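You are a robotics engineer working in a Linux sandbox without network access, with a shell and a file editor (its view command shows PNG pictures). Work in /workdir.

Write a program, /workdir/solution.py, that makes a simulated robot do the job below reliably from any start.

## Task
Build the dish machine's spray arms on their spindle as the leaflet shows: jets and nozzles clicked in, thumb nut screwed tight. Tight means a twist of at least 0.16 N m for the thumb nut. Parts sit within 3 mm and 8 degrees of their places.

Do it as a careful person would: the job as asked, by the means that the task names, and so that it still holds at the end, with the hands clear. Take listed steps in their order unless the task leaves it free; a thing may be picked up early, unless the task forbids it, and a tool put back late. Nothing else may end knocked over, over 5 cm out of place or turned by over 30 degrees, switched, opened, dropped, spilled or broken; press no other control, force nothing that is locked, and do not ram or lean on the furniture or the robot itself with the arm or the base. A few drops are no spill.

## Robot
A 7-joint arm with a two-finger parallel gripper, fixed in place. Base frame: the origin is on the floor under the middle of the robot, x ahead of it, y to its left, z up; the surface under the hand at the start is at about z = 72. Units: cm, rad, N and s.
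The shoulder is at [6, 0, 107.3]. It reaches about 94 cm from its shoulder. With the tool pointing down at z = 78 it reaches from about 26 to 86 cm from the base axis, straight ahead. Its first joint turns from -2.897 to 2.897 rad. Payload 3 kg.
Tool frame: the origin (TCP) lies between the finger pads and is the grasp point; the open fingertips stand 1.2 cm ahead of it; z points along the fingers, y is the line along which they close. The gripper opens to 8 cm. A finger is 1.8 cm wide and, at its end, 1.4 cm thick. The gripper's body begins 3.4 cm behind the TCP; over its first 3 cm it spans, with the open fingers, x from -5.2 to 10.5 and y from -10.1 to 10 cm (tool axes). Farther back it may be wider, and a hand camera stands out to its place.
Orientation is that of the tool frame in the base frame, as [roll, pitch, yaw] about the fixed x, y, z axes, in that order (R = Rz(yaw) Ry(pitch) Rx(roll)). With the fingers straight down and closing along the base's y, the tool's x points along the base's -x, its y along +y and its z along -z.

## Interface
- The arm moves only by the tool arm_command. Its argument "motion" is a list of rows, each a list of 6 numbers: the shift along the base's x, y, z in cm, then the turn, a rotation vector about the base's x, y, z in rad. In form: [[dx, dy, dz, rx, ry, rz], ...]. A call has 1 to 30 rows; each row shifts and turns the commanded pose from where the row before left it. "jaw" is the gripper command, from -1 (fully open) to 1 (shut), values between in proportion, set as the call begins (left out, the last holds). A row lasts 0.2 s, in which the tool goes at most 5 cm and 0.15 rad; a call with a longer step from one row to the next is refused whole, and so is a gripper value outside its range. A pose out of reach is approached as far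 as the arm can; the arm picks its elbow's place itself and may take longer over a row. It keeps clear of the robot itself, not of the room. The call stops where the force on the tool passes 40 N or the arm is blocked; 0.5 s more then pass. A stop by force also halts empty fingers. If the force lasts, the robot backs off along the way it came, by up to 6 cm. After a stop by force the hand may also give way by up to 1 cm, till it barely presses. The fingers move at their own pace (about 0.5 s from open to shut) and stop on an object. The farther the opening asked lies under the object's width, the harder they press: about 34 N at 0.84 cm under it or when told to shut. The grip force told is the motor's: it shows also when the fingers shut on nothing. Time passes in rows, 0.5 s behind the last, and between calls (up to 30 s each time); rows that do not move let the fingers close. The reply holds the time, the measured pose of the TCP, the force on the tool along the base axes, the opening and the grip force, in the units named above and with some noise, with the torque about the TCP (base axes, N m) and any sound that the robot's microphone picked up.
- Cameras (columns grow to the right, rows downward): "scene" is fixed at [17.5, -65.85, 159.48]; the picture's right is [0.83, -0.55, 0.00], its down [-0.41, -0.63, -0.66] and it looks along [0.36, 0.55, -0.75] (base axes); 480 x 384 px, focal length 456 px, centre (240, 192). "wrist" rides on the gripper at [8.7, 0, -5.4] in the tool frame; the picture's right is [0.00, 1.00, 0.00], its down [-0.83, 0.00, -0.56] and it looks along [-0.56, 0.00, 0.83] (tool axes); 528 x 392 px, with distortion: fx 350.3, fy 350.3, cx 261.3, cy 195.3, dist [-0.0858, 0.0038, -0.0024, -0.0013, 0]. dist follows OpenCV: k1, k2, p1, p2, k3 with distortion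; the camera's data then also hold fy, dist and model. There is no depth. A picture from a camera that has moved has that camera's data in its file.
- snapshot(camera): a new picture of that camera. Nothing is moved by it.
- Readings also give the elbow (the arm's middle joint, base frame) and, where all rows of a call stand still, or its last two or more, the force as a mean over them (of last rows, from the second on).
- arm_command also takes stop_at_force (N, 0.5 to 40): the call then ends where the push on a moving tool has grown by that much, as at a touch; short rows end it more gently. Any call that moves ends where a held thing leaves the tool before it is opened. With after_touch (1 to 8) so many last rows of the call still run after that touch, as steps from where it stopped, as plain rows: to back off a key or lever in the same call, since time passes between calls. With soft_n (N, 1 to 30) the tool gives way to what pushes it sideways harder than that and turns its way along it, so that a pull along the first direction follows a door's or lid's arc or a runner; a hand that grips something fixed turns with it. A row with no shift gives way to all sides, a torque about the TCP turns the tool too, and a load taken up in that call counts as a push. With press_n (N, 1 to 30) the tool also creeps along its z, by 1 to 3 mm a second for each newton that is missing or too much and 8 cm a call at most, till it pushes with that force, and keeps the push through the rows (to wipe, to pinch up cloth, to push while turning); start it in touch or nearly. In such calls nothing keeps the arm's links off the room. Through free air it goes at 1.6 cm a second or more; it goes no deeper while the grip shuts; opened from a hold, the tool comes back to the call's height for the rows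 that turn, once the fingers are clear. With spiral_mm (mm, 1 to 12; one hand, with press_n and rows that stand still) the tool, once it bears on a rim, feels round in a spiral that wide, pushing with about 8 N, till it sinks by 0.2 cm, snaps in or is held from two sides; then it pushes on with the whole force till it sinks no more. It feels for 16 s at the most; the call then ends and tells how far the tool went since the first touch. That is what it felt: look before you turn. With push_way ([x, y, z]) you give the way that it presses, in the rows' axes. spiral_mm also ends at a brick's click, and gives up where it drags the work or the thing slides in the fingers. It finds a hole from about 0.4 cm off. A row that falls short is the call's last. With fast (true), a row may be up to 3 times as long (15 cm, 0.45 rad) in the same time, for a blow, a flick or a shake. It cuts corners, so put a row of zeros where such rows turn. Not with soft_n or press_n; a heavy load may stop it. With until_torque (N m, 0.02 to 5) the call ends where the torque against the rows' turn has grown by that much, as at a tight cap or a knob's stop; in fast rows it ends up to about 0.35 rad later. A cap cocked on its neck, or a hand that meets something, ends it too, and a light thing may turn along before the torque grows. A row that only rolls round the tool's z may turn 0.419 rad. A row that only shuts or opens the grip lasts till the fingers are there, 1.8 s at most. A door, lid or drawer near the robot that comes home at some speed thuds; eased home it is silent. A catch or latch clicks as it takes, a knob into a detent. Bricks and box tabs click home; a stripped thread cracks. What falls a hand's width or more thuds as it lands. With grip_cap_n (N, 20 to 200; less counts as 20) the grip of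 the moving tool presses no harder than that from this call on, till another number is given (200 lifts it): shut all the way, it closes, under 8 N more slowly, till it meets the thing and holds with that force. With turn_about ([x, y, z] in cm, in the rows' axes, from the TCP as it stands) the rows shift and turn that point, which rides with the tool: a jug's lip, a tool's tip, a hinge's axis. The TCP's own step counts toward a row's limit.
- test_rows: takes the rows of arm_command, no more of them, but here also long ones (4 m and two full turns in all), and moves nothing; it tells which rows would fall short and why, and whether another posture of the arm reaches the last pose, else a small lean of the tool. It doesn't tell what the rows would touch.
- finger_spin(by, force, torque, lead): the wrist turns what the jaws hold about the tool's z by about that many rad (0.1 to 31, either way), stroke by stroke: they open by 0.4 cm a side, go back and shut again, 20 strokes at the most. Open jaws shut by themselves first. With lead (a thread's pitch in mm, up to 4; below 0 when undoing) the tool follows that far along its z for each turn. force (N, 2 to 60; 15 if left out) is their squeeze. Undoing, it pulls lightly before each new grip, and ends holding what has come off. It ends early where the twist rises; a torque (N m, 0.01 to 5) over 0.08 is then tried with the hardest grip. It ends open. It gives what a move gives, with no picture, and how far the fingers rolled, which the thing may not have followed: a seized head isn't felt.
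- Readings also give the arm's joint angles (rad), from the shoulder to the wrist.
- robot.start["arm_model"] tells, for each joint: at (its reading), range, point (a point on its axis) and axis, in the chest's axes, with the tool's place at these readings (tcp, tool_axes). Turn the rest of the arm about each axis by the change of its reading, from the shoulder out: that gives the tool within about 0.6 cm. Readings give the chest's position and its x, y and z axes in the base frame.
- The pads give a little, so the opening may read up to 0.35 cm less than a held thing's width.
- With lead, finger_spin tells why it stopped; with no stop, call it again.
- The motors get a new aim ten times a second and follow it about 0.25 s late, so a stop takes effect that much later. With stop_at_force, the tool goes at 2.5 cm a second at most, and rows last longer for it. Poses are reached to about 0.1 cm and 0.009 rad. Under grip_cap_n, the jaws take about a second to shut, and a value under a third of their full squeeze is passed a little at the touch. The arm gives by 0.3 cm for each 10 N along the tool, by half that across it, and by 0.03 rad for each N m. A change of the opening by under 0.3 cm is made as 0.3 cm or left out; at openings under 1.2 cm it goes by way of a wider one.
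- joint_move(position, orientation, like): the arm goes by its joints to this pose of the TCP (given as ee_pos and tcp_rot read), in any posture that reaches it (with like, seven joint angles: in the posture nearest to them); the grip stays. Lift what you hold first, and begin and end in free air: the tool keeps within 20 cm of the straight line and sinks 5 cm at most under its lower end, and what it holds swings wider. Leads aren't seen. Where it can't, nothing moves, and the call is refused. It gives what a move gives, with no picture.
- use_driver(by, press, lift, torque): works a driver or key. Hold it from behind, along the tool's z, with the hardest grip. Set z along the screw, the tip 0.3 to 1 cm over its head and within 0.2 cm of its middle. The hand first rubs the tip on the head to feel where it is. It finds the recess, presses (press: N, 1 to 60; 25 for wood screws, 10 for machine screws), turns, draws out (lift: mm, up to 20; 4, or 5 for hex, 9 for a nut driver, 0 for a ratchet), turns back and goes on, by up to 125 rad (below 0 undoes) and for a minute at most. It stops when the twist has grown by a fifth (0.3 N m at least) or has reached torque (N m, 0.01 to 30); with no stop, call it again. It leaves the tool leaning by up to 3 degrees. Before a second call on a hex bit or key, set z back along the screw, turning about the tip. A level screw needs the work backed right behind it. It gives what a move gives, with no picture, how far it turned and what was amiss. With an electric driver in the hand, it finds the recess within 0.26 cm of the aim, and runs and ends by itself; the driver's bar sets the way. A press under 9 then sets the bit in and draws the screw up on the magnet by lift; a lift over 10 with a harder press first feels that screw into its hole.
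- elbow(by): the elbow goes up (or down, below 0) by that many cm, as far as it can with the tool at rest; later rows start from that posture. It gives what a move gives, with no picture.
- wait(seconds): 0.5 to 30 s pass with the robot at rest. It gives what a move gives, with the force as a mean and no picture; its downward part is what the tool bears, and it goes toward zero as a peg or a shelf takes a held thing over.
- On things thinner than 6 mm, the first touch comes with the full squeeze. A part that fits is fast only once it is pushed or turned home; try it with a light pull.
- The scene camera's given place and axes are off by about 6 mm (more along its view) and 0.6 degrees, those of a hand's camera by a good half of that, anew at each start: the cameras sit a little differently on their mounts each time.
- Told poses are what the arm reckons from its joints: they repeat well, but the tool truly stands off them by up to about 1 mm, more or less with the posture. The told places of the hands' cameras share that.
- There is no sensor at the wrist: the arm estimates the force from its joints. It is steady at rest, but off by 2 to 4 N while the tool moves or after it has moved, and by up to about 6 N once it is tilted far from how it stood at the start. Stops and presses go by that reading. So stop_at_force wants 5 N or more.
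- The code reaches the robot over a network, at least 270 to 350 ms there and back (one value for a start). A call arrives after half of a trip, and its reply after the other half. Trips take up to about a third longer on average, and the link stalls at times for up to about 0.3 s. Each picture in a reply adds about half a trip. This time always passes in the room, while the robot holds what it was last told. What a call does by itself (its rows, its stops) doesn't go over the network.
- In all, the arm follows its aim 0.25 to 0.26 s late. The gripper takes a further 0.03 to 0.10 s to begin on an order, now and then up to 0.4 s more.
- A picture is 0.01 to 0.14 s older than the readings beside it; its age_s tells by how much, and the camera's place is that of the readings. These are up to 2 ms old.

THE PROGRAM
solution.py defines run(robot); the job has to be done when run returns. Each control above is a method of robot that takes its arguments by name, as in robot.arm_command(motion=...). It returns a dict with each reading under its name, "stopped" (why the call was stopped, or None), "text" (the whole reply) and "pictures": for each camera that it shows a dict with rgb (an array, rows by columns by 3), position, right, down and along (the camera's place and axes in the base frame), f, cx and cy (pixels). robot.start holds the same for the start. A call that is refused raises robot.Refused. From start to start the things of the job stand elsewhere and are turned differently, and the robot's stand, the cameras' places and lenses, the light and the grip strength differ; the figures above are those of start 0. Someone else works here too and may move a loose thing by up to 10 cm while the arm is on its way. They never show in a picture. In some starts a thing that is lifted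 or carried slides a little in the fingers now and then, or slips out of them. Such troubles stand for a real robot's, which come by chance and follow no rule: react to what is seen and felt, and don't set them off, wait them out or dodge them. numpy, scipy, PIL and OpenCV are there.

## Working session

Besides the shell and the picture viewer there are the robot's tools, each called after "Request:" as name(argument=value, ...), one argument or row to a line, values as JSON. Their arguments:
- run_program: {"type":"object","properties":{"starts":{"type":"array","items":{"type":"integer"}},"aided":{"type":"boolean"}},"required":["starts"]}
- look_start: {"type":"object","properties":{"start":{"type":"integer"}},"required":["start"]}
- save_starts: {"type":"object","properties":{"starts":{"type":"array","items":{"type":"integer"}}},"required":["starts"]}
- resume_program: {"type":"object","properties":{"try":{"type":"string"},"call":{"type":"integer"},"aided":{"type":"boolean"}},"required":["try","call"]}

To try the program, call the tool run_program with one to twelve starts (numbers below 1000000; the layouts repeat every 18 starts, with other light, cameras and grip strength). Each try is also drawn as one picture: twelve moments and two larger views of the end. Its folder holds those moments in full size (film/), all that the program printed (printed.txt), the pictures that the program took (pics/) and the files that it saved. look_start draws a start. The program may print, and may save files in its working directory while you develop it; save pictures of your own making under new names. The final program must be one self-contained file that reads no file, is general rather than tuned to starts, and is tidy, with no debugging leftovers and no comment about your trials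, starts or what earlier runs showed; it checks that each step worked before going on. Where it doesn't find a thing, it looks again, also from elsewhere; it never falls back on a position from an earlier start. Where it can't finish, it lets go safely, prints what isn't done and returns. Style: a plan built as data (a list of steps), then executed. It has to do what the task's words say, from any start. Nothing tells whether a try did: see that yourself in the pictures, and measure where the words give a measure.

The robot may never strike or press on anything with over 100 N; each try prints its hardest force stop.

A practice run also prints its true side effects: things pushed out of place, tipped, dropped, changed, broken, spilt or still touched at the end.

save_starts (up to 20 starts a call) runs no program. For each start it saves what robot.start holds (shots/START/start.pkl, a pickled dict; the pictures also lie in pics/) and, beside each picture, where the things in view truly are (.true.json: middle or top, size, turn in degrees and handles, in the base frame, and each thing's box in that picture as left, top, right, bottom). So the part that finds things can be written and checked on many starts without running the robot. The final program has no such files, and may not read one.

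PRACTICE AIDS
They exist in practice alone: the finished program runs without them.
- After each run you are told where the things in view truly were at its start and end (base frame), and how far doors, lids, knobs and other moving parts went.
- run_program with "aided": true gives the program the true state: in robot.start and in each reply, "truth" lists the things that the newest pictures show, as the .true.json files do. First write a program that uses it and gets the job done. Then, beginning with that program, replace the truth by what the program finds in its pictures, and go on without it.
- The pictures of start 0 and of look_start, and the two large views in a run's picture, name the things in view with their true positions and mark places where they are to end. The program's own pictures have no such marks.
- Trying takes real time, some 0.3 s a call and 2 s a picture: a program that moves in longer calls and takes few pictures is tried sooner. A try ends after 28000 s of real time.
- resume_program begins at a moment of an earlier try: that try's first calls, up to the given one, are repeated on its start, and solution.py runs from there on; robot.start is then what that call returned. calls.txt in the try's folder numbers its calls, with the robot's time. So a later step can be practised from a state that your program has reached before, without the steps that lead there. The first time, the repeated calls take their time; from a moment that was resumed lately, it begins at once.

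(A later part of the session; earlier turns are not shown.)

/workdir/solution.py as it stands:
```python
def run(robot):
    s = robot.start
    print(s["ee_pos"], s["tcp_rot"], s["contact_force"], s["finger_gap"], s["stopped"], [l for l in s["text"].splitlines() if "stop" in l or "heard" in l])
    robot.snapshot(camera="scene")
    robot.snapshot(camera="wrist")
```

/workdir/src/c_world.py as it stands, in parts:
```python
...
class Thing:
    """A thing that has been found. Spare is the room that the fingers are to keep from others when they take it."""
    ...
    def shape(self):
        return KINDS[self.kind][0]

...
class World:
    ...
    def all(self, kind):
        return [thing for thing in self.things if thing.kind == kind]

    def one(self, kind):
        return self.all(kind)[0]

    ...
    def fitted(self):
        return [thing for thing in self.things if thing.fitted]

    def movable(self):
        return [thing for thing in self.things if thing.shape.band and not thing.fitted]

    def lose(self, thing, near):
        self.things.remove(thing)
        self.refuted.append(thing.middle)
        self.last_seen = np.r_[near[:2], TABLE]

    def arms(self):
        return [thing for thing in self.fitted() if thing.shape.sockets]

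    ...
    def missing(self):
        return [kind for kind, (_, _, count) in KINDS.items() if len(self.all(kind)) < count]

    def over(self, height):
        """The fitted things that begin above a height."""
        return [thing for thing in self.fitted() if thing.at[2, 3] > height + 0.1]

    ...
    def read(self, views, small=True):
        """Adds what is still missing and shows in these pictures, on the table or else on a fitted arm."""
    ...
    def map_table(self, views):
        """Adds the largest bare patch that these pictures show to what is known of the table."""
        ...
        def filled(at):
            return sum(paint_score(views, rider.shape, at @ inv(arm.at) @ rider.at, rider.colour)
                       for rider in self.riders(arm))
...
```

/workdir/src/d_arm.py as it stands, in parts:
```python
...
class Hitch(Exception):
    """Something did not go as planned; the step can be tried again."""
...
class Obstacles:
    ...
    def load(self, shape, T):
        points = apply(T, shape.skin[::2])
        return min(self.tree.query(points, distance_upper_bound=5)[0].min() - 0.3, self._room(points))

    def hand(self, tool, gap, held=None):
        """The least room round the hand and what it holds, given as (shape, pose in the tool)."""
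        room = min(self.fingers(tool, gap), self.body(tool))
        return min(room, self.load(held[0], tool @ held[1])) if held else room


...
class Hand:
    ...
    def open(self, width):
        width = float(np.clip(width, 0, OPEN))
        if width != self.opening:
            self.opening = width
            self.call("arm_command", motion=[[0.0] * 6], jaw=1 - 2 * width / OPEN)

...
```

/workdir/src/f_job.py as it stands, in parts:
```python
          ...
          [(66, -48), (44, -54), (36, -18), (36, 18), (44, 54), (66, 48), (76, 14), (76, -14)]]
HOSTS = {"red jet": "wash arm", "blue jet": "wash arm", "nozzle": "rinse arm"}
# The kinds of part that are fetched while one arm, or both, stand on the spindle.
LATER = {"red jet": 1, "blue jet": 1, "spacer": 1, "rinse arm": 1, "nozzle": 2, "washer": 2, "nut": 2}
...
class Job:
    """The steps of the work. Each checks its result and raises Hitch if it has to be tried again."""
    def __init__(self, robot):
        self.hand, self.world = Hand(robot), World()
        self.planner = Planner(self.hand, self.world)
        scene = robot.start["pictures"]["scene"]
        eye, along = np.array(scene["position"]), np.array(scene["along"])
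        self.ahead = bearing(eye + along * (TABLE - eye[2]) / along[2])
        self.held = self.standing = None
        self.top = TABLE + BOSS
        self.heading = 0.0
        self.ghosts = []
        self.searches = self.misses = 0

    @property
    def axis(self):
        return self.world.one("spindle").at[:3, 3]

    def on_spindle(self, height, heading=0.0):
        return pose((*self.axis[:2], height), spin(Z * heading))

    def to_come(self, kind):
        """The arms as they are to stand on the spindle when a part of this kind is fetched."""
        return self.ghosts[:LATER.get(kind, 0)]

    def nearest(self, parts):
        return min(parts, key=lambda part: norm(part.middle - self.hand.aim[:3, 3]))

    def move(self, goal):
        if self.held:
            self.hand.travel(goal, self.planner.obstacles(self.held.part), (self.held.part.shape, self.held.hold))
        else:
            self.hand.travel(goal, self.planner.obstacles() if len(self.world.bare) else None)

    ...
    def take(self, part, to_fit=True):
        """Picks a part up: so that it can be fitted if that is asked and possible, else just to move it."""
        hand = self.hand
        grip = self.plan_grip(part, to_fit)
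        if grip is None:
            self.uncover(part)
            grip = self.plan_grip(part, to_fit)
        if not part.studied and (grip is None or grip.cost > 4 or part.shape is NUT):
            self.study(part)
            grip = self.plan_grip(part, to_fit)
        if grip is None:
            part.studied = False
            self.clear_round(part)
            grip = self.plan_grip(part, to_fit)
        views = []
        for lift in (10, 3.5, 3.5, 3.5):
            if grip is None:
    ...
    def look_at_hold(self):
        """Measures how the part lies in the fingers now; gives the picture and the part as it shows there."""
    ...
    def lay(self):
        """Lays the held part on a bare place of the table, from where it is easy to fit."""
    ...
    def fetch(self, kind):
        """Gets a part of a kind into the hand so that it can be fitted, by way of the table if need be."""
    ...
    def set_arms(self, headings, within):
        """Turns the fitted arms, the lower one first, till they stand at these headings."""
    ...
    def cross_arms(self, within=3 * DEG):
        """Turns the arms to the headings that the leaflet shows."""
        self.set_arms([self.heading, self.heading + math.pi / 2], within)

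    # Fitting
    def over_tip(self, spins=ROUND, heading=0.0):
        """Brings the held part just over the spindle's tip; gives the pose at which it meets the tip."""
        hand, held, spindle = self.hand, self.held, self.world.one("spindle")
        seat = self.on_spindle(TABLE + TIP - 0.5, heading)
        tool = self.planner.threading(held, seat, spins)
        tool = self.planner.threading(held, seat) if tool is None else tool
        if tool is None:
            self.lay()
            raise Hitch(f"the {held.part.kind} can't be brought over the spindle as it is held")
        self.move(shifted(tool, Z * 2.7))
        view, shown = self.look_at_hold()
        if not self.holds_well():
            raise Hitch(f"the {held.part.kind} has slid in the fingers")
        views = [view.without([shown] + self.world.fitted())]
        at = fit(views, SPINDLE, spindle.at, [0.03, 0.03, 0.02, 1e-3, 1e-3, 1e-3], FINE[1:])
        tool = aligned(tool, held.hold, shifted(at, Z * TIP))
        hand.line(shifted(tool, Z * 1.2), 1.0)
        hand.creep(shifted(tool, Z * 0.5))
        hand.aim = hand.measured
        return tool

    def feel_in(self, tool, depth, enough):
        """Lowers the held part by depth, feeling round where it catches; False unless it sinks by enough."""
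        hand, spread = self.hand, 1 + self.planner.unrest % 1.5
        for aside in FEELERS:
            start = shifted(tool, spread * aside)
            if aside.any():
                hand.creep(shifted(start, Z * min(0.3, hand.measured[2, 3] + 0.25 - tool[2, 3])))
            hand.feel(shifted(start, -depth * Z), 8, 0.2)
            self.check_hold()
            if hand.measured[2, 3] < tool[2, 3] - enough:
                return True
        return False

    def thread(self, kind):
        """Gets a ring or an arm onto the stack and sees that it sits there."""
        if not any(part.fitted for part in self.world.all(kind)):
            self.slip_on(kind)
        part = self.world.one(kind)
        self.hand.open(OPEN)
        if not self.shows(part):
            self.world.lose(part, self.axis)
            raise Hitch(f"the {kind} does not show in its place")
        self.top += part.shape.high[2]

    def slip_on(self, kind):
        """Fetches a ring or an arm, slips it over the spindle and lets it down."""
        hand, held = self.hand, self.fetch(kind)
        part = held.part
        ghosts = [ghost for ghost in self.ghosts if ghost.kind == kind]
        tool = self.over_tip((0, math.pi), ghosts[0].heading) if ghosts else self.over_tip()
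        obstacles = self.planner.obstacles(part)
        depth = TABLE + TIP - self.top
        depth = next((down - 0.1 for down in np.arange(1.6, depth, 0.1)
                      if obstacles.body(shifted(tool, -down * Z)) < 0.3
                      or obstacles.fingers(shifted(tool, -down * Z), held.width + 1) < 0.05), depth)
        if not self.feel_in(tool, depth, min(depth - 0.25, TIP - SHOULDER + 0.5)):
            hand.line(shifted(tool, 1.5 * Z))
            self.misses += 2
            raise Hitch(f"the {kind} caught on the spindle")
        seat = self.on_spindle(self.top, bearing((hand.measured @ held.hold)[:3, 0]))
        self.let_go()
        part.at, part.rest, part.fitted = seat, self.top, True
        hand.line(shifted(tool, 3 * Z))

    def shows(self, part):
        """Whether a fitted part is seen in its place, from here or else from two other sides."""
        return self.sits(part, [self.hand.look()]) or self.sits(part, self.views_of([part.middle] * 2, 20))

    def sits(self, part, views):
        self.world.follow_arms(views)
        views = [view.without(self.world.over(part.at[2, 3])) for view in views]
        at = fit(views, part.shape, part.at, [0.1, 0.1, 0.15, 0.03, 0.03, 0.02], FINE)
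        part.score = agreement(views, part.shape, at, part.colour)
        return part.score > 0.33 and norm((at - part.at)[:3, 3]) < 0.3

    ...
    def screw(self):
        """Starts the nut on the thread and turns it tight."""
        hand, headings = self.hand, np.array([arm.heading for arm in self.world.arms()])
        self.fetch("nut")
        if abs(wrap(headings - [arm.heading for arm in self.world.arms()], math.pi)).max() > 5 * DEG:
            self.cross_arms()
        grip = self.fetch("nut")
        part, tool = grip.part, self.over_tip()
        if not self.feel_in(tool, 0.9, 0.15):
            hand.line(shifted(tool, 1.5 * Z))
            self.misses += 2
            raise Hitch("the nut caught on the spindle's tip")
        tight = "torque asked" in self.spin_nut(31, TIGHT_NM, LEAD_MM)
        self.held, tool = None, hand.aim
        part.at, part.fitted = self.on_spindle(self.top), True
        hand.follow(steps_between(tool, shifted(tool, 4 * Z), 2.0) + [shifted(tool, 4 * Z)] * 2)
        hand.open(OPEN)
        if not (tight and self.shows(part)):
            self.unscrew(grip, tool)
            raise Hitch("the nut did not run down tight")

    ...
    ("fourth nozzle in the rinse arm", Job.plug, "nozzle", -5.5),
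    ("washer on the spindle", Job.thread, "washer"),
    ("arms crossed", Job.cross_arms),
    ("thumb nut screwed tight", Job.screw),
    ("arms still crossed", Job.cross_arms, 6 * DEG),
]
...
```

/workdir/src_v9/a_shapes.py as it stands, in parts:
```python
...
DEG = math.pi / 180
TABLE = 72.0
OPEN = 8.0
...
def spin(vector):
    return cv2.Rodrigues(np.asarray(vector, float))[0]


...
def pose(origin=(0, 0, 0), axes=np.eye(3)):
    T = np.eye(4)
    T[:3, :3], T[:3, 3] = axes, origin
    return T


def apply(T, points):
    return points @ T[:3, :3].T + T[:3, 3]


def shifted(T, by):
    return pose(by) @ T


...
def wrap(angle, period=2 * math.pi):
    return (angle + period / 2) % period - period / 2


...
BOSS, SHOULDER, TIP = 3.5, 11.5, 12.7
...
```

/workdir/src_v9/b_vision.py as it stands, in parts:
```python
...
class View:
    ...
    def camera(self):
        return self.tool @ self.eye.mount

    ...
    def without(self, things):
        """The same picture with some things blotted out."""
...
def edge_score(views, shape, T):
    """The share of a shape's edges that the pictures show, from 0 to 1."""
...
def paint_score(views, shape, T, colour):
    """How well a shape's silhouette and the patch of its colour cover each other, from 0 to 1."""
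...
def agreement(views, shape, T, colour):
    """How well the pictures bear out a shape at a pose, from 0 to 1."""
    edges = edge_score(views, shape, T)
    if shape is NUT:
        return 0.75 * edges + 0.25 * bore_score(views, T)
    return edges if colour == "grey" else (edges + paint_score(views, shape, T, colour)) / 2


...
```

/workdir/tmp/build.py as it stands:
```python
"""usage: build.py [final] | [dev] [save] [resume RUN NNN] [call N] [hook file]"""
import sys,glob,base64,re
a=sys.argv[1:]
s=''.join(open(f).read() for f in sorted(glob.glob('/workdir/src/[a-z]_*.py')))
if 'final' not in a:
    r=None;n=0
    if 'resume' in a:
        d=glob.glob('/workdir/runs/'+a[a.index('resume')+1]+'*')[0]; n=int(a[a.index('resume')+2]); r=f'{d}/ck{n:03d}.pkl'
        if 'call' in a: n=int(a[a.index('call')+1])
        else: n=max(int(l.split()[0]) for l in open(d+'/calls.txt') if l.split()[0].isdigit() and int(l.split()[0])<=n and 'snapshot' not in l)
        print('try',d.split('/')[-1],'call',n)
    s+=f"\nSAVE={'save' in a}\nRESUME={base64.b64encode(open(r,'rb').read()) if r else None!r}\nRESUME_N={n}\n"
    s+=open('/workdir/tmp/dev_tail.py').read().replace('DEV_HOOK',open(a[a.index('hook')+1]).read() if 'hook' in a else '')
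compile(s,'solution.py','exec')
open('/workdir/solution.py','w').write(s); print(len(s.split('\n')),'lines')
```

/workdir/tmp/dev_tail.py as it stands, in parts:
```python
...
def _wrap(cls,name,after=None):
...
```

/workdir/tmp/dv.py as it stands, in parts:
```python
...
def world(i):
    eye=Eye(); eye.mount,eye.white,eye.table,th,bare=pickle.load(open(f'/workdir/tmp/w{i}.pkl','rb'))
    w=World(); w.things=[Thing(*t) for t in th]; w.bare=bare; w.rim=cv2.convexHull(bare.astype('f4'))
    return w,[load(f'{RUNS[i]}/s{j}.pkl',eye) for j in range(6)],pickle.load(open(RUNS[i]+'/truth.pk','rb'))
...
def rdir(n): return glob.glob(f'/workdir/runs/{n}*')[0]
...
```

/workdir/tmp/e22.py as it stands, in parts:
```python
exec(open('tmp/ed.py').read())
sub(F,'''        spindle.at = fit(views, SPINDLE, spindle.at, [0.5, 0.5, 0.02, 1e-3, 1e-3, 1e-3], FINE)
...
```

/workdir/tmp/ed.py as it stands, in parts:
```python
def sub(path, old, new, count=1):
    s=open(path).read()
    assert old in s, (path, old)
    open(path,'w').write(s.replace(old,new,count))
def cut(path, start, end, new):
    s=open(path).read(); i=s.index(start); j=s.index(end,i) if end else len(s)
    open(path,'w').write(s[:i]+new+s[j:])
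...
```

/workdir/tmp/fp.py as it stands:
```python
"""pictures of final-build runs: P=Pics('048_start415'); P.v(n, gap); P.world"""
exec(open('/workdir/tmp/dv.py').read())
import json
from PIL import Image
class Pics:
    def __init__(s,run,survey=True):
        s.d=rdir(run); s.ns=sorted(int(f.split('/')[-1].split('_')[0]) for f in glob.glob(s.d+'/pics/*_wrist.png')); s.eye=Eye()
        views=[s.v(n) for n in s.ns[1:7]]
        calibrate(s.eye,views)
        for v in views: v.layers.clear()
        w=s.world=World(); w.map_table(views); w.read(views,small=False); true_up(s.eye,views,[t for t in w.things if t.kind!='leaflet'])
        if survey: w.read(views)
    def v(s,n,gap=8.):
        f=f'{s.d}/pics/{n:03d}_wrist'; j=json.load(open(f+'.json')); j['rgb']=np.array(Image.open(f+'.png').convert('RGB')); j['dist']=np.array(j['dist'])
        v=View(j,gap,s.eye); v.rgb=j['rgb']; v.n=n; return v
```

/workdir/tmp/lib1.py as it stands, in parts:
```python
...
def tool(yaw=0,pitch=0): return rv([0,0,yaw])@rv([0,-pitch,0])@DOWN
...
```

View /workdir/tmp/o.png

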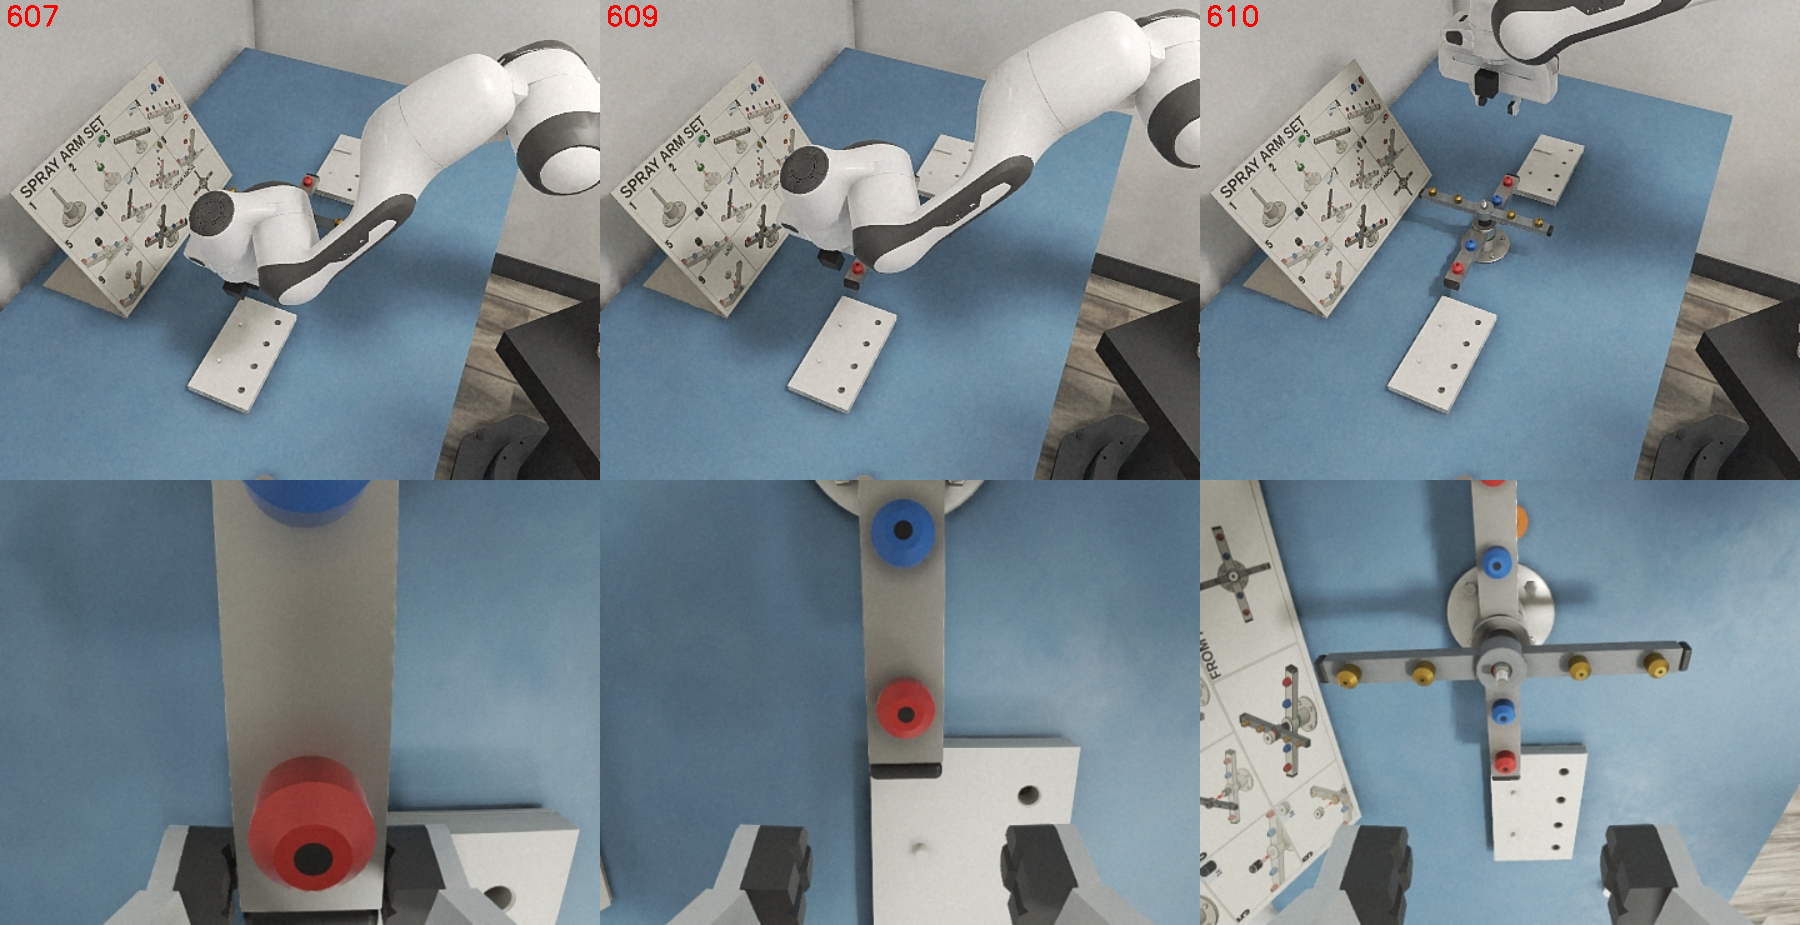

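```bash
cd /workdir && export OMP_NUM_THREADS=1 OPENBLAS_NUM_THREADS=1; python - <<'E'
exec(open('tmp/ed.py').read())
sub(F,'''# The kinds of part that are fetched while''','''# The ring that each of these parts comes to lie on.
BEDS = {"wash arm": "bearing", "rinse arm": "spacer", "nut": "washer"}
# The kinds of part that are fetched while''')
sub(F,'''        self.top = TABLE + BOSS
''','')
sub(F,'''    def on_spindle(self, height, heading=0.0):''','''    @property
    def top(self):
        """The height to which the spindle is filled."""
        return max([TABLE + BOSS] + [part.rest + part.shape.high[2] for part in self.world.fitted()])

    @property
    def crossed(self):
        """The headings that the leaflet shows for the two arms."""
        return self.heading + np.array([0, math.pi / 2])

    def on_spindle(self, height, heading=0.0):''')
sub(F,'''        """Turns the arms to the headings that the leaflet shows."""
        self.set_arms([self.heading, self.heading + math.pi / 2], within)
''','''        self.set_arms(self.crossed, within)
''')
sub(F,'''        self.move(shifted(tool, Z * 2.7))
        view, shown = self.look_at_hold()
''','''        self.check_bed(shifted(tool, Z * 2.7))
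        self.move(shifted(tool, Z * 2.7))
        view, shown = self.look_at_hold()
''')
sub(F,'''    def feel_in(self, tool, depth, enough):''','''    def check_bed(self, over):
        """Looks past the held part whether the ring that is to carry it is still on the spindle."""
        rings = [ring for ring in self.world.all(BEDS.get(self.held.part.kind)) if not ring.studied]
        for ring, aside in itertools.product(rings, (8, -8) if self.held.part.shape.sockets else (0,)):
            with contextlib.suppress(Hitch):
                self.move(shifted(over, aside * over[:3, 1]))
            view, shown = self.look_at_hold()
            view = view.without([shown])
            if view.shows(apply(ring.at, ring.shape.skin)).mean() > 0.8:
                if self.sits(ring, [view]):
                    return
                self.lay()
                self.confirm(ring)
                ring.studied = True
                raise Hitch(f"the {ring.kind} had to be looked at with a free hand")

    def make_bed(self, kind):
        """Puts back the ring that is to carry a part, if it has come off the spindle."""
        if kind in BEDS and not self.world.is_fitted(BEDS[kind]):
            self.thread(BEDS[kind])

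    def feel_in(self, tool, depth, enough):''')
cut(F,'''        if not any(part.fitted for part in self.world.all(kind)):''','''    def slip_on(''','''        self.make_bed(kind)
        if not self.world.is_fitted(kind):
            self.slip_on(kind)
        self.confirm(self.world.one(kind))

    def confirm(self, part):
        self.hand.open(OPEN)
        if not self.shows(part):
            self.world.lose(part, self.axis)
            raise Hitch(f"the {part.kind} does not show in its place")

''')
sub(F,'''        part.at, part.rest, part.fitted = seat, self.top, True
''','''        part.at, part.rest, part.fitted, part.studied = seat, self.top, True, False
''')
cut(F,'''        hand, headings = self.hand, np.array([arm.heading for arm in self.world.arms()])''','''        part, tool = grip.part, self.over_tip()''','''        hand = self.hand
        self.make_bed("nut")
        for _ in range(2):
            if abs(wrap(self.crossed - [arm.heading for arm in self.world.arms()], math.pi)).max() > 5 * DEG:
                self.cross_arms()
            grip = self.fetch("nut")
''')
sub(F,'''    ("washer on the spindle", Job.thread, "washer"),
    ("arms crossed", Job.cross_arms),
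''','''    ("arms crossed", Job.cross_arms),
    ("washer on the spindle", Job.thread, "washer"),
''')
sub(C,'''    def movable(self):''','''    def is_fitted(self, kind):
        return any(thing.fitted for thing in self.all(kind))

    def movable(self):''')
E
python tmp/build.py final; python tmp/undef.py | grep -v "unused local"; diff src_v9/f_job.py src/f_job.py | head -150
```

```text
2457 lines
undefined self top
undefined part top
unused globals {'run'}
unused methods []
long lines []
8a9,10
> # The ring that each of these parts comes to lie on.
> BEDS = {"wash arm": "bearing", "rinse arm": "spacer", "nut": "washer"}
31d32
<         self.top = TABLE + BOSS
39a41,50
>     @property
>     def top(self):
>         """The height to which the spindle is filled."""
>         return max([TABLE + BOSS] + [part.rest + part.shape.high[2] for part in self.world.fitted()])
> 
>     @property
>     def crossed(self):
>         """The headings that the leaflet shows for the two arms."""
>         return self.heading + np.array([0, math.pi / 2])
> 
212a224
>                 part.spare = max(part.spare - 0.14, -0.15)
241c253
<             part.studied = False
---
>             part.studied, part.spare = False, part.spare + 0.2
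362,363c374
<         """Turns the arms to the headings that the leaflet shows."""
<         self.set_arms([self.heading, self.heading + math.pi / 2], within)
---
>         self.set_arms(self.crossed, within)
375a387
>         self.check_bed(shifted(tool, Z * 2.7))
387a400,420
>     def check_bed(self, over):
>         """Looks past the held part whether the ring that is to carry it is still on the spindle."""
>         rings = [ring for ring in self.world.all(BEDS.get(self.held.part.kind)) if not ring.studied]
>         for ring, aside in itertools.product(rings, (8, -8) if self.held.part.shape.sockets else (0,)):
>             with contextlib.suppress(Hitch):
>                 self.move(shifted(over, aside * over[:3, 1]))
>             view, shown = self.look_at_hold()
>             view = view.without([shown])
>             if view.shows(apply(ring.at, ring.shape.skin)).mean() > 0.8:
>                 if self.sits(ring, [view]):
>                     return
>                 self.lay()
>                 self.confirm(ring)
>                 ring.studied = True
>                 raise Hitch(f"the {ring.kind} had to be looked at with a free hand")
> 
>     def make_bed(self, kind):
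>         """Puts back the ring that is to carry a part, if it has come off the spindle."""
>         if kind in BEDS and not self.world.is_fitted(BEDS[kind]):
>             self.thread(BEDS[kind])
> 
403c436,437
<         if not any(part.fitted for part in self.world.all(kind)):
---
>         self.make_bed(kind)
>         if not self.world.is_fitted(kind):
405c439,441
<         part = self.world.one(kind)
---
>         self.confirm(self.world.one(kind))
> 
>     def confirm(self, part):
409,410c445
<             raise Hitch(f"the {kind} does not show in its place")
<         self.top += part.shape.high[2]
---
>             raise Hitch(f"the {part.kind} does not show in its place")
429c464
<         part.at, part.rest, part.fitted = seat, self.top, True
---
>         part.at, part.rest, part.fitted, part.studied = seat, self.top, True, False
619,623c654,659
<         hand, headings = self.hand, np.array([arm.heading for arm in self.world.arms()])
<         self.fetch("nut")
<         if abs(wrap(headings - [arm.heading for arm in self.world.arms()], math.pi)).max() > 5 * DEG:
<             self.cross_arms()
<         grip = self.fetch("nut")
---
>         hand = self.hand
>         self.make_bed("nut")
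>         for _ in range(2):
>             if abs(wrap(self.crossed - [arm.heading for arm in self.world.arms()], math.pi)).max() > 5 * DEG:
>                 self.cross_arms()
>             grip = self.fetch("nut")
698d733
<     ("washer on the spindle", Job.thread, "washer"),
699a735
>     ("washer on the spindle", Job.thread, "washer"),
```

```bash
cd /workdir && export OMP_NUM_THREADS=1 OPENBLAS_NUM_THREADS=1; wc -l solution.py; cat > tmp/ot3.py <<'E'
exec(open('tmp/fp.py').read())
D={**pickle.load(open('tmp/ot0.pkl','rb')),**pickle.load(open('tmp/ot1.pkl','rb'))}
for name in sorted(D):
    eye,sp,sel=D[name]
    if len(sel)<12 or '055_start432' in name: print(name,'skipped',len(sel)); continue
    P=object.__new__(Pics); P.d=rdir(name); P.eye=Eye(); P.eye.__dict__.update(eye)
    v=P.v(sel[-2][0],3.3)
    ax=np.r_[v.tool[:2,3],TABLE]
    nut=Thing('nut',pose(ax+Z*(TIP+2.2))); ring=Thing('washer',pose(np.r_[sp[:2,3],TABLE+11.1]))
    view=v.without([nut])
    at=fit([view],ring.shape,ring.at,[0.1,0.1,0.15,0.03,0.03,0.02],FINE)
    print(name,sel[-2][0],'shown %.2f score %.2f paint %.2f shift %.2f'%(view.shows(apply(ring.at,ring.shape.skin)).mean(),agreement([view],ring.shape,at,ring.colour),paint_score([view],ring.shape,at,ring.colour),norm((at-ring.at)[:3,3])))
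E
python tmp/ot3.py
```

```text
2456 solution.py
055_start424 715 shown 1.00 score 0.43 paint 0.45 shift 0.04
055_start425 742 shown 1.00 score 0.71 paint 0.81 shift 0.07
055_start426 731 shown 1.00 score 0.69 paint 0.77 shift 0.08
055_start427 627 shown 1.00 score 0.51 paint 0.40 shift 0.09
055_start428 692 shown 1.00 score 0.74 paint 0.81 shift 0.09
055_start429 616 shown 1.00 score 0.71 paint 0.79 shift 0.09
055_start430 752 shown 1.00 score 0.72 paint 0.78 shift 0.10
055_start431 694 shown 1.00 score 0.71 paint 0.80 shift 0.05
055_start432 skipped 12
055_start433 684 shown 1.00 score 0.65 paint 0.69 shift 0.10
055_start434 677 shown 1.00 score 0.70 paint 0.79 shift 0.07
055_start435 659 shown 1.00 score 0.70 paint 0.80 shift 0.11
056_start432 750 shown 1.00 score 0.71 paint 0.78 shift 0.17
056_start436 630 shown 1.00 score 0.70 paint 0.79 shift 0.09
056_start437 736 shown 1.00 score 0.71 paint 0.79 shift 0.09
056_start438 646 shown 1.00 score 0.62 paint 0.62 shift 0.09
056_start439 742 shown 1.00 score 0.71 paint 0.80 shift 0.08
056_start440 582 shown 1.00 score 0.73 paint 0.81 shift 0.07
056_start441 skipped 8
056_start442 706 shown 1.00 score 0.67 paint 0.72 shift 0.05
056_start443 739 shown 1.00 score 0.65 paint 0.69 shift 0.07
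056_start444 717 shown 1.00 score 0.71 paint 0.80 shift 0.04
056_start445 686 shown 1.00 score 0.08 paint 0.00 shift 0.01
056_start446 658 shown 1.00 score 0.73 paint 0.78 shift 0.08
```

```bash
cd /workdir && export OMP_NUM_THREADS=1 OPENBLAS_NUM_THREADS=1; rm -rf src_v10; cp -r src src_v10; cat > tmp/ck445.py <<'E'
exec(open('tmp/fp.py').read())
P=Pics('056_start445',False); w=P.world
sp=w.one('spindle')
views=[P.v(n) for n in P.ns[7:9]]
print([v.camera[:3,3] for v in views])
fits=[fit(views,SPINDLE,pose((*sp.at[:2,3],TABLE+up)),[0.5,0.5,0.15,1e-3,1e-3,1e-3],[(0.4,False)]+FINE) for up in (0,.2,-.2)]
at=max(fits,key=lambda a:edge_score(views,SPINDLE,a)); print(at[:3,3],edge_score(views,SPINDLE,at), P.v(686).tool[:3,3])
heading=136*DEG
def on(h,hd=0): return pose((*at[:2,3],h),spin(Z*hd))
sp.at=on(TABLE,heading)
w.things=[t for t in w.things if t.kind in('spindle','leaflet','rack')]
z=TABLE+BOSS
for k,hd in (('bearing',0),('wash arm',heading),('spacer',0),('rinse arm',heading+math.pi/2),('washer',0)):
    t=Thing(k,on(z,hd),0.8,True,None,z); w.things.append(t); z+=t.shape.high[2]
    for r in t.shape.sockets:
        kind='nozzle' if k=='rinse arm' else 'red jet' if abs(r)>10 else 'blue jet'
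        w.things.append(Thing(kind,t.at@pose((r,0,t.shape.seat)),0.8,True,t))
w.things.append(Thing('nut',pose((7.0,70.0,72.0)),0.7))
w.map_table([P.v(n) for n in P.ns[7:60] if P.v(n).camera[2,3]>92])
ghosts=[Thing(k,on(TABLE+h,heading+t),fitted=True) for k,h,t in (('wash arm',4.5,math.pi/4),('rinse arm',9.1,3*math.pi/4))]
st=dict(world=w,ahead=45*DEG,held=None,standing=None,heading=heading,ghosts=ghosts,searches=0,misses=0)
aim=pose([55.38,45.57,103.05],Rotation.from_euler('xyz',[-3.136,-0.005,-0.806]).as_matrix())
class Pk(pickle.Pickler):
    def reducer_override(s,o):
        if type(o).__name__ in('Thing','World','Grip','Eye'): return (dict,(),None,None,iter([('__cls',type(o).__name__)]+list(o.__dict__.items())))
        return NotImplemented
f=open(P.d+'/ck610.pkl','wb'); Pk(f).dump((17,st,P.eye,aim,4.6)); f.close()
print(w.missing(), len(w.bare))
E
python tmp/ck445.py && cat > tmp/hk21.py <<'E'
for _n in ('check_bed','make_bed','confirm'): _wrap(Job,_n)
E
python tmp/build.py dev resume 056_start445 610 hook tmp/hk21.py
```

```text
[array([35.139, 45.561, 92.796]), array([55.644, 33.74 , 92.789])]
[51.231 49.854 72.007] 0.6622591531735816 [51.295 49.94  88.243]
[] 9240
try 056_start445 call 610
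2603 lines
```

Request:
resume_program(
  try="056_start445",
  call=610,
)

```text
start 445: the program ran to its end; ended at 1814 s after 160 calls; force stops 0; side effects: none; picture: runs/061_start445/film.png
truly, at the start (base frame, cm): arm bearing middle [40.3, 43.0, 72.5], turned 28.0 degrees; wash arm middle [36.8, 78.5, 73.2], turned 120.0 degrees; arm spacer middle [56.2, 43.8, 73.1], turned -166.0 degrees; rinse arm middle [72.2, 43.7, 73.0], turned 131.0 degrees; thrust washer middle [71.6, 27.8, 74.8], turned -45.0 degrees; red jet middle [24.8, 57.3, 73.0], turned -64.0 degrees; blue jet middle [11.7, 59.3, 73.0], turned -167.0 degrees; blue jet middle [50.6, 31.6, 73.0], turned 7.0 degrees; red jet middle [53.7, 60.2, 73.0], turned 15.0 degrees; rinse nozzle middle [57.2, 54.7, 72.7], turned -120.0 degrees; rinse nozzle middle [43.8, 36.2, 72.7], turned 54.0 degrees; rinse nozzle middle [50.6, 38.9, 72.7], turned -132.0 degrees; rinse nozzle middle [60.5, 24.1, 72.7], turned 156.0 degrees; thumb nut middle [60.8, 58.0, 72.8], turned 17.0 degrees; nozzle rack middle [66.8, 28.6, 73.3], turned -45.0 degrees
truly, at the end (base frame, cm): wash arm middle [51.3, 49.9, 77.7], turned 136.0 degrees; arm spacer middle [51.2, 49.9, 80.0], turned 140.0 degrees; rinse arm middle [51.3, 49.8, 82.1], turned -136.0 degrees; thrust washer middle [51.3, 49.8, 83.3], turned -134.0 degrees; red jet middle [42.2, 58.5, 78.6], turned 77.0 degrees; blue jet middle [56.0, 45.4, 78.6], turned -126.0 degrees; blue jet middle [46.6, 54.4, 78.6], turned -134.0 degrees; red jet middle [60.3, 41.3, 78.6], turned -110.0 degrees; rinse nozzle middle [43.4, 42.2, 82.8], turned -161.0 degrees; rinse nozzle middle [47.4, 46.0, 82.9], turned 137.0 degrees; rinse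 nozzle middle [59.2, 57.5, 82.9], turned 98.0 degrees; rinse nozzle middle [55.3, 53.7, 82.8], turned -161.0 degrees; thumb nut middle [51.3, 49.9, 84.4], turned -21.0 degrees; jet rack middle [30.1, 65.4, 73.2], turned -45.0 degrees; spray arm leaflet middle [66.8, 75.3, 85.3], turned -45.0 degrees; nozzle rack middle [66.8, 28.6, 73.3], turned -45.0 degrees
Hitch: the washer does not show in its place
The spray arms are built.
```

```bash
cd /workdir && python tmp/build.py final && cp solution.py final_062.py; grep -E "^ *(>|!!|= sits|Hitch|=====)" runs/061_start445/log.txt | cut -c1-150 | head -70
```

```text
2457 lines
===== step 17 thumb nut screwed tight after call 610 cpu=1
> screw
  > make_bed nut
  > take nut@[ 7.01 70.   72.8 ] tilt=0 s=0.70
    > study nut@[ 7.01 70.   72.8 ] tilt=0 s=0.70
  > over_tip
    > check_bed
        = sits False washer@[51.23 49.85 83.3 ] tilt=0 s=0.08 (0.2s)
      > lay
      > confirm washer@[51.23 49.85 83.3 ] tilt=0 s=0.08
          = sits False washer@[51.23 49.85 83.3 ] tilt=0 s=0.00 (0.0s)
          = sits False washer@[51.23 49.85 83.3 ] tilt=0 s=0.09 (0.4s)
        !! HITCH confirm the washer does not show in its place
      !! HITCH check_bed the washer does not show in its place
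    !! HITCH over_tip the washer does not show in its place
  !! HITCH screw the washer does not show in its place
> recover the washer does not show in its place
Hitch: the washer does not show in its place
===== step 17 thumb nut screwed tight after call 645 cpu=8
> screw
  > make_bed nut
    > thread washer
      > make_bed washer
      > slip_on washer
        > _read
        > take washer@[56.29 43.51 72.2 ] tilt=2 s=0.57
          > uncover washer@[56.29 43.51 72.2 ] tilt=2 s=0.57
            > set_arms (np.float64(0.6731324251579409), -2.337328284200081) 0.10471975511965978
              > turn wash arm@[51.22 49.84 77.67] tilt=0 s=0.77 yaw=136.2 0.7191480148975202
              > turn wash arm@[51.2  49.91 77.75] tilt=0 s=0.73 yaw=176.8 0.7284262444751919
              > turn rinse arm@[51.18 49.76 82.05] tilt=0 s=0.65 yaw=-55.5 -1.3694434563455293
        > over_tip
          > check_bed
      > confirm washer@[51.23 49.85 83.3 ] tilt=0 s=0.63
          = sits True washer@[51.23 49.85 83.3 ] tilt=0 s=0.73 (0.2s)
  > cross_arms
    > set_arms 0.05235987755982989
      > turn rinse arm@[51.18 49.91 82.14] tilt=0 s=0.72 yaw=-133.3 0.7853981633974483
      > turn wash arm@[51.28 49.84 77.67] tilt=0 s=0.87 yaw=-142.7 -1.4197636130622158
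      > turn rinse arm@[51.23 49.9  82.07] tilt=0 s=0.63 yaw=-167.5 0.5854162604278823
  > take nut@[53.89 19.07 72.8 ] tilt=0 s=0.77
    > study nut@[53.89 19.07 72.8 ] tilt=0 s=0.77
  > over_tip
    > check_bed
        = sits True washer@[51.23 49.85 83.3 ] tilt=0 s=0.74 (0.2s)
    = sits True nut@[51.24 49.85 84.3 ] tilt=0 s=0.74 (0.2s)
===== step 18 arms still crossed after call 768 cpu=28
> cross_arms 0.10471975511965978
  > set_arms 0.10471975511965978
```

View /workdir/runs/061_start445/film.png

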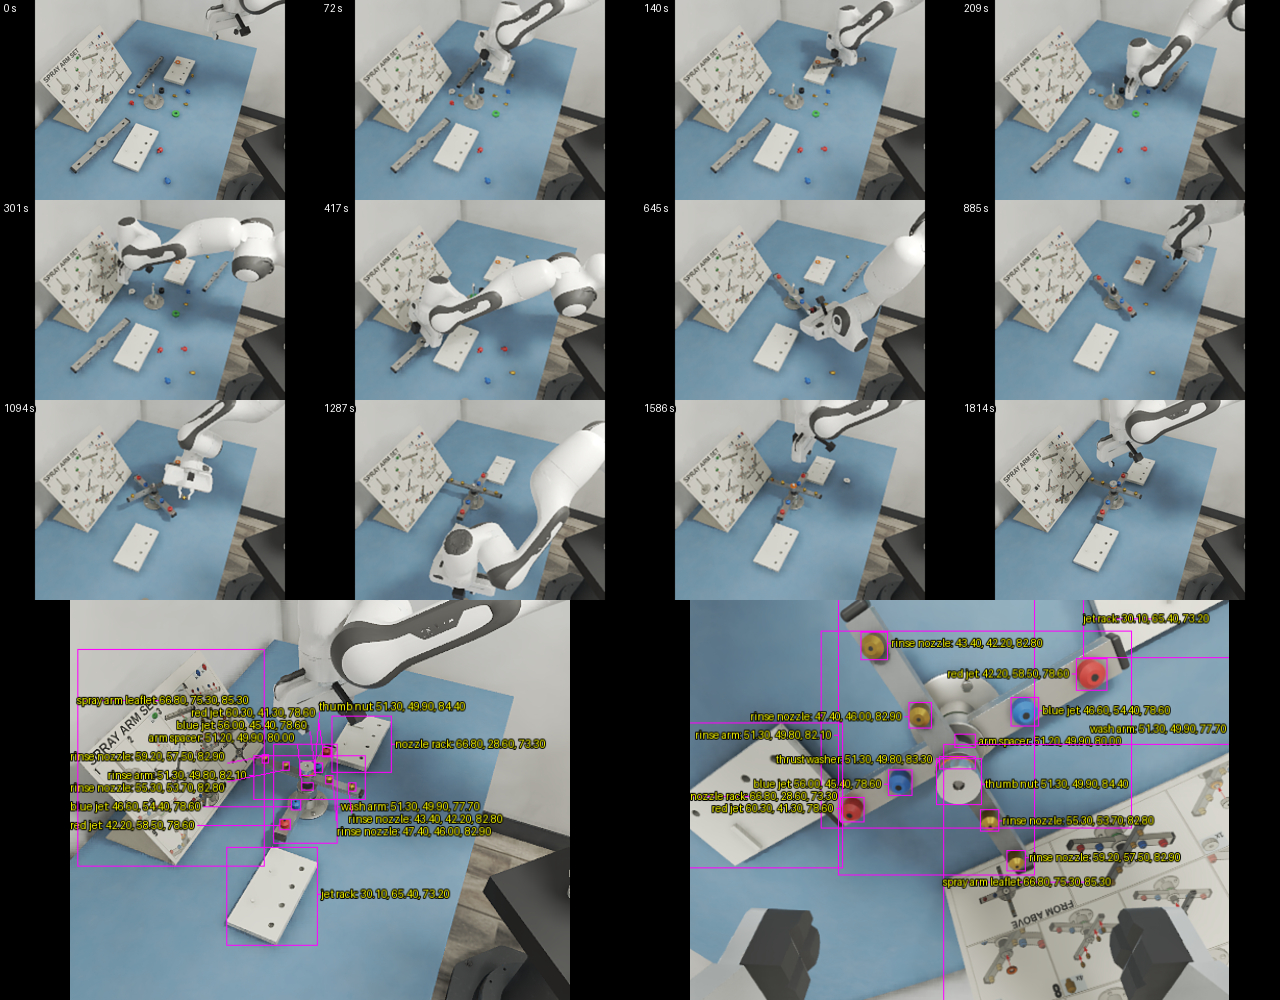

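```bash
cd /workdir && python tmp/build.py dev hook tmp/hk21.py
```

```text
2603 lines
```

Request:
run_program(
  starts=[441,447,448],
)

```text
start 441: the program ran to its end; ended at 1338 s after 567 calls; force stops 0; side effects: none; picture: runs/062_start441/film.png
truly, at the start (base frame, cm): arm bearing middle [44.3, 64.9, 72.5], turned -53.0 degrees; wash arm middle [44.7, 75.9, 73.2], turned 135.0 degrees; arm spacer middle [36.3, 58.9, 75.0], turned -33.0 degrees; rinse arm middle [75.3, 42.8, 73.0], turned 149.0 degrees; thrust washer middle [71.6, 27.8, 74.8], turned -45.0 degrees; red jet middle [14.0, 67.4, 73.0], turned 145.0 degrees; blue jet middle [46.7, 57.2, 73.0], turned 118.0 degrees; blue jet middle [41.9, 54.2, 73.0], turned -8.0 degrees; red jet middle [23.2, 55.3, 73.0], turned -92.0 degrees; rinse nozzle middle [74.9, 31.6, 72.7], turned -170.0 degrees; rinse nozzle middle [59.8, 21.8, 72.7], turned -156.0 degrees; rinse nozzle middle [81.2, 25.2, 72.7], turned 10.0 degrees; rinse nozzle middle [60.0, 39.6, 72.7], turned 32.0 degrees; thumb nut middle [68.4, 17.7, 73.4], turned -8.0 degrees
truly, at the end (base frame, cm): wash arm middle [51.3, 49.9, 77.7], turned 136.0 degrees; arm spacer middle [51.3, 49.9, 80.0], turned -89.0 degrees; rinse arm middle [51.3, 49.8, 82.1], turned -133.0 degrees; thrust washer middle [51.3, 49.9, 83.3], turned -13.0 degrees; red jet middle [42.2, 58.5, 78.6], turned 137.0 degrees; blue jet middle [46.6, 54.4, 78.6], turned -142.0 degrees; blue jet middle [56.0, 45.4, 78.6], turned -155.0 degrees; red jet middle [60.3, 41.3, 78.6], turned -133.0 degrees; rinse nozzle middle [55.0, 53.8, 82.9], turned -48.0 degrees; rinse nozzle middle [47.5, 45.8, 82.9], turned 131.0 degrees; rinse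 nozzle middle [43.8, 41.8, 82.9], turned -103.0 degrees; rinse nozzle middle [58.8, 57.8, 82.9], turned 59.0 degrees; thumb nut middle [51.3, 49.8, 84.4], turned 146.0 degrees; nozzle rack middle [66.9, 28.7, 73.3], turned -46.0 degrees; spray arm leaflet middle [70.4, 71.6, 85.3], turned -47.0 degrees; jet rack middle [31.7, 66.9, 73.2], turned -27.0 degrees
Hitch: the arm did not get through: stopped in row 5: the held thing left the tool; the commanded pose is now 
The spray arms are built.

start 447: the program ran to its end; ended at 1413 s after 593 calls; force stops 0; side effects: none; picture: runs/062_start447/film.png
truly, at the start (base frame, cm): arm bearing middle [46.3, 8.1, 73.5], turned -125.0 degrees; wash arm middle [70.4, 23.5, 73.2], turned -103.0 degrees; arm spacer middle [80.5, 26.0, 73.1], turned -60.0 degrees; rinse arm middle [78.8, -19.5, 73.0], turned 90.0 degrees; thrust washer middle [66.4, -35.0, 74.8], turned -87.0 degrees; red jet middle [58.2, 33.3, 73.0], turned -153.0 degrees; blue jet middle [78.8, 1.4, 73.0], turned -135.0 degrees; blue jet middle [49.2, -2.7, 73.0], turned -149.0 degrees; red jet middle [61.5, 1.9, 73.0], turned 85.0 degrees; rinse nozzle middle [62.2, -17.7, 72.7], turned -80.0 degrees; rinse nozzle middle [53.7, -28.3, 72.7], turned 93.0 degrees; rinse nozzle middle [67.0, -13.2, 72.7], turned 142.0 degrees; rinse nozzle middle [65.9, -45.3, 72.7], turned -19.0 degrees; thumb nut middle [73.9, -39.3, 72.8], turned -28.0 degrees; jet rack middle [52.9, 11.7, 73.2], turned -88.0 degrees
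truly, at the end (base frame, cm): wash arm middle [66.6, -6.0, 77.7], turned -90.0 degrees; arm spacer middle [66.5, -6.0, 80.0], turned -60.0 degrees; rinse arm middle [66.6, -6.0, 82.1], turned -179.0 degrees; thrust washer middle [66.5, -6.0, 83.3], turned -72.0 degrees; red jet middle [66.5, -18.5, 78.6], turned -30.0 degrees; blue jet middle [66.5, -12.5, 78.6], turned -124.0 degrees; blue jet middle [66.6, 0.5, 78.6], turned -175.0 degrees; red jet middle [66.6, 6.5, 78.6], turned -131.0 degrees; rinse nozzle middle [77.5, -5.9, 82.9], turned -61.0 degrees; rinse nozzle middle [61.1, -6.1, 82.9], turned -81.0 degrees; rinse nozzle middle [72.0, -5.9, 82.9], turned -62.0 degrees; rinse nozzle middle [55.6, -6.2, 82.9], turned 141.0 degrees; thumb nut middle [66.5, -6.0, 84.4], turned -47.0 degrees; jet rack middle [52.9, 11.7, 73.2], turned -88.0 degrees; nozzle rack middle [63.4, -31.1, 73.3], turned -87.0 degrees; spray arm leaflet middle [95.6, -3.7, 85.3], turned -87.0 degrees
Hitch: the nozzle is not where it was
Hitch: the arm did not get through: stopped in row 6: the held thing left the tool; the commanded pose is now 
The spray arms are built.

start 448: the program ran to its end; ended at 1746 s after 746 calls; force stops 0; side effects: none; picture: runs/062_start448/film.png
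truly, at the start (base frame, cm): arm bearing middle [69.6, -9.7, 72.8], turned -160.0 degrees; wash arm middle [82.2, 13.0, 73.2], turned 78.0 degrees; arm spacer middle [65.9, -4.9, 73.1], turned 101.0 degrees; rinse arm middle [81.2, -45.2, 73.0], turned -117.0 degrees; thrust washer middle [68.6, -49.1, 74.8], turned -89.0 degrees; red jet middle [61.9, -11.0, 73.0], turned -22.0 degrees; blue jet middle [84.8, -14.2, 73.0], turned -123.0 degrees; blue jet middle [73.5, 25.3, 73.0], turned -167.0 degrees; red jet middle [77.9, -8.6, 73.0], turned -96.0 degrees; rinse nozzle middle [55.8, -34.9, 72.7], turned -74.0 degrees; rinse nozzle middle [85.5, -21.3, 72.7], turned 54.0 degrees; rinse nozzle middle [81.6, -25.0, 72.7], turned 134.0 degrees; rinse nozzle middle [73.6, -20.0, 73.3], turned 34.0 degrees; thumb nut middle [75.3, -30.6, 72.8], turned -3.0 degrees
truly, at the end (base frame, cm): arm bearing middle [71.6, -16.0, 76.0], turned -121.0 degrees; wash arm middle [71.6, -16.0, 77.7], turned -91.0 degrees; arm spacer middle [71.5, -16.0, 80.0], turned 151.0 degrees; rinse arm middle [71.6, -16.0, 82.1], turned 179.0 degrees; thrust washer middle [71.5, -16.0, 83.3], turned -59.0 degrees; red jet middle [71.7, -3.5, 78.6], turned -110.0 degrees; blue jet middle [71.5, -22.5, 78.6], turned -148.0 degrees; blue jet middle [71.6, -9.5, 78.6], turned 179.0 degrees; red jet middle [71.4, -28.5, 78.6], turned -84.0 degrees; rinse nozzle middle [77.1, -16.1, 82.8], turned -84.0 degrees; rinse nozzle middle [82.6, -16.3, 83.0], turned -78.0 degrees; rinse nozzle middle [66.1, -15.9, 82.9], turned 77.0 degrees; rinse nozzle middle [60.6, -15.8, 82.9], turned -177.0 degrees; thumb nut middle [71.5, -16.0, 84.4], turned 0.0 degrees; nozzle rack middle [65.7, -45.1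, 73.3], turned -89.0 degrees
Hitch: the nozzle has fallen out of its socket
The spray arms are built.
```

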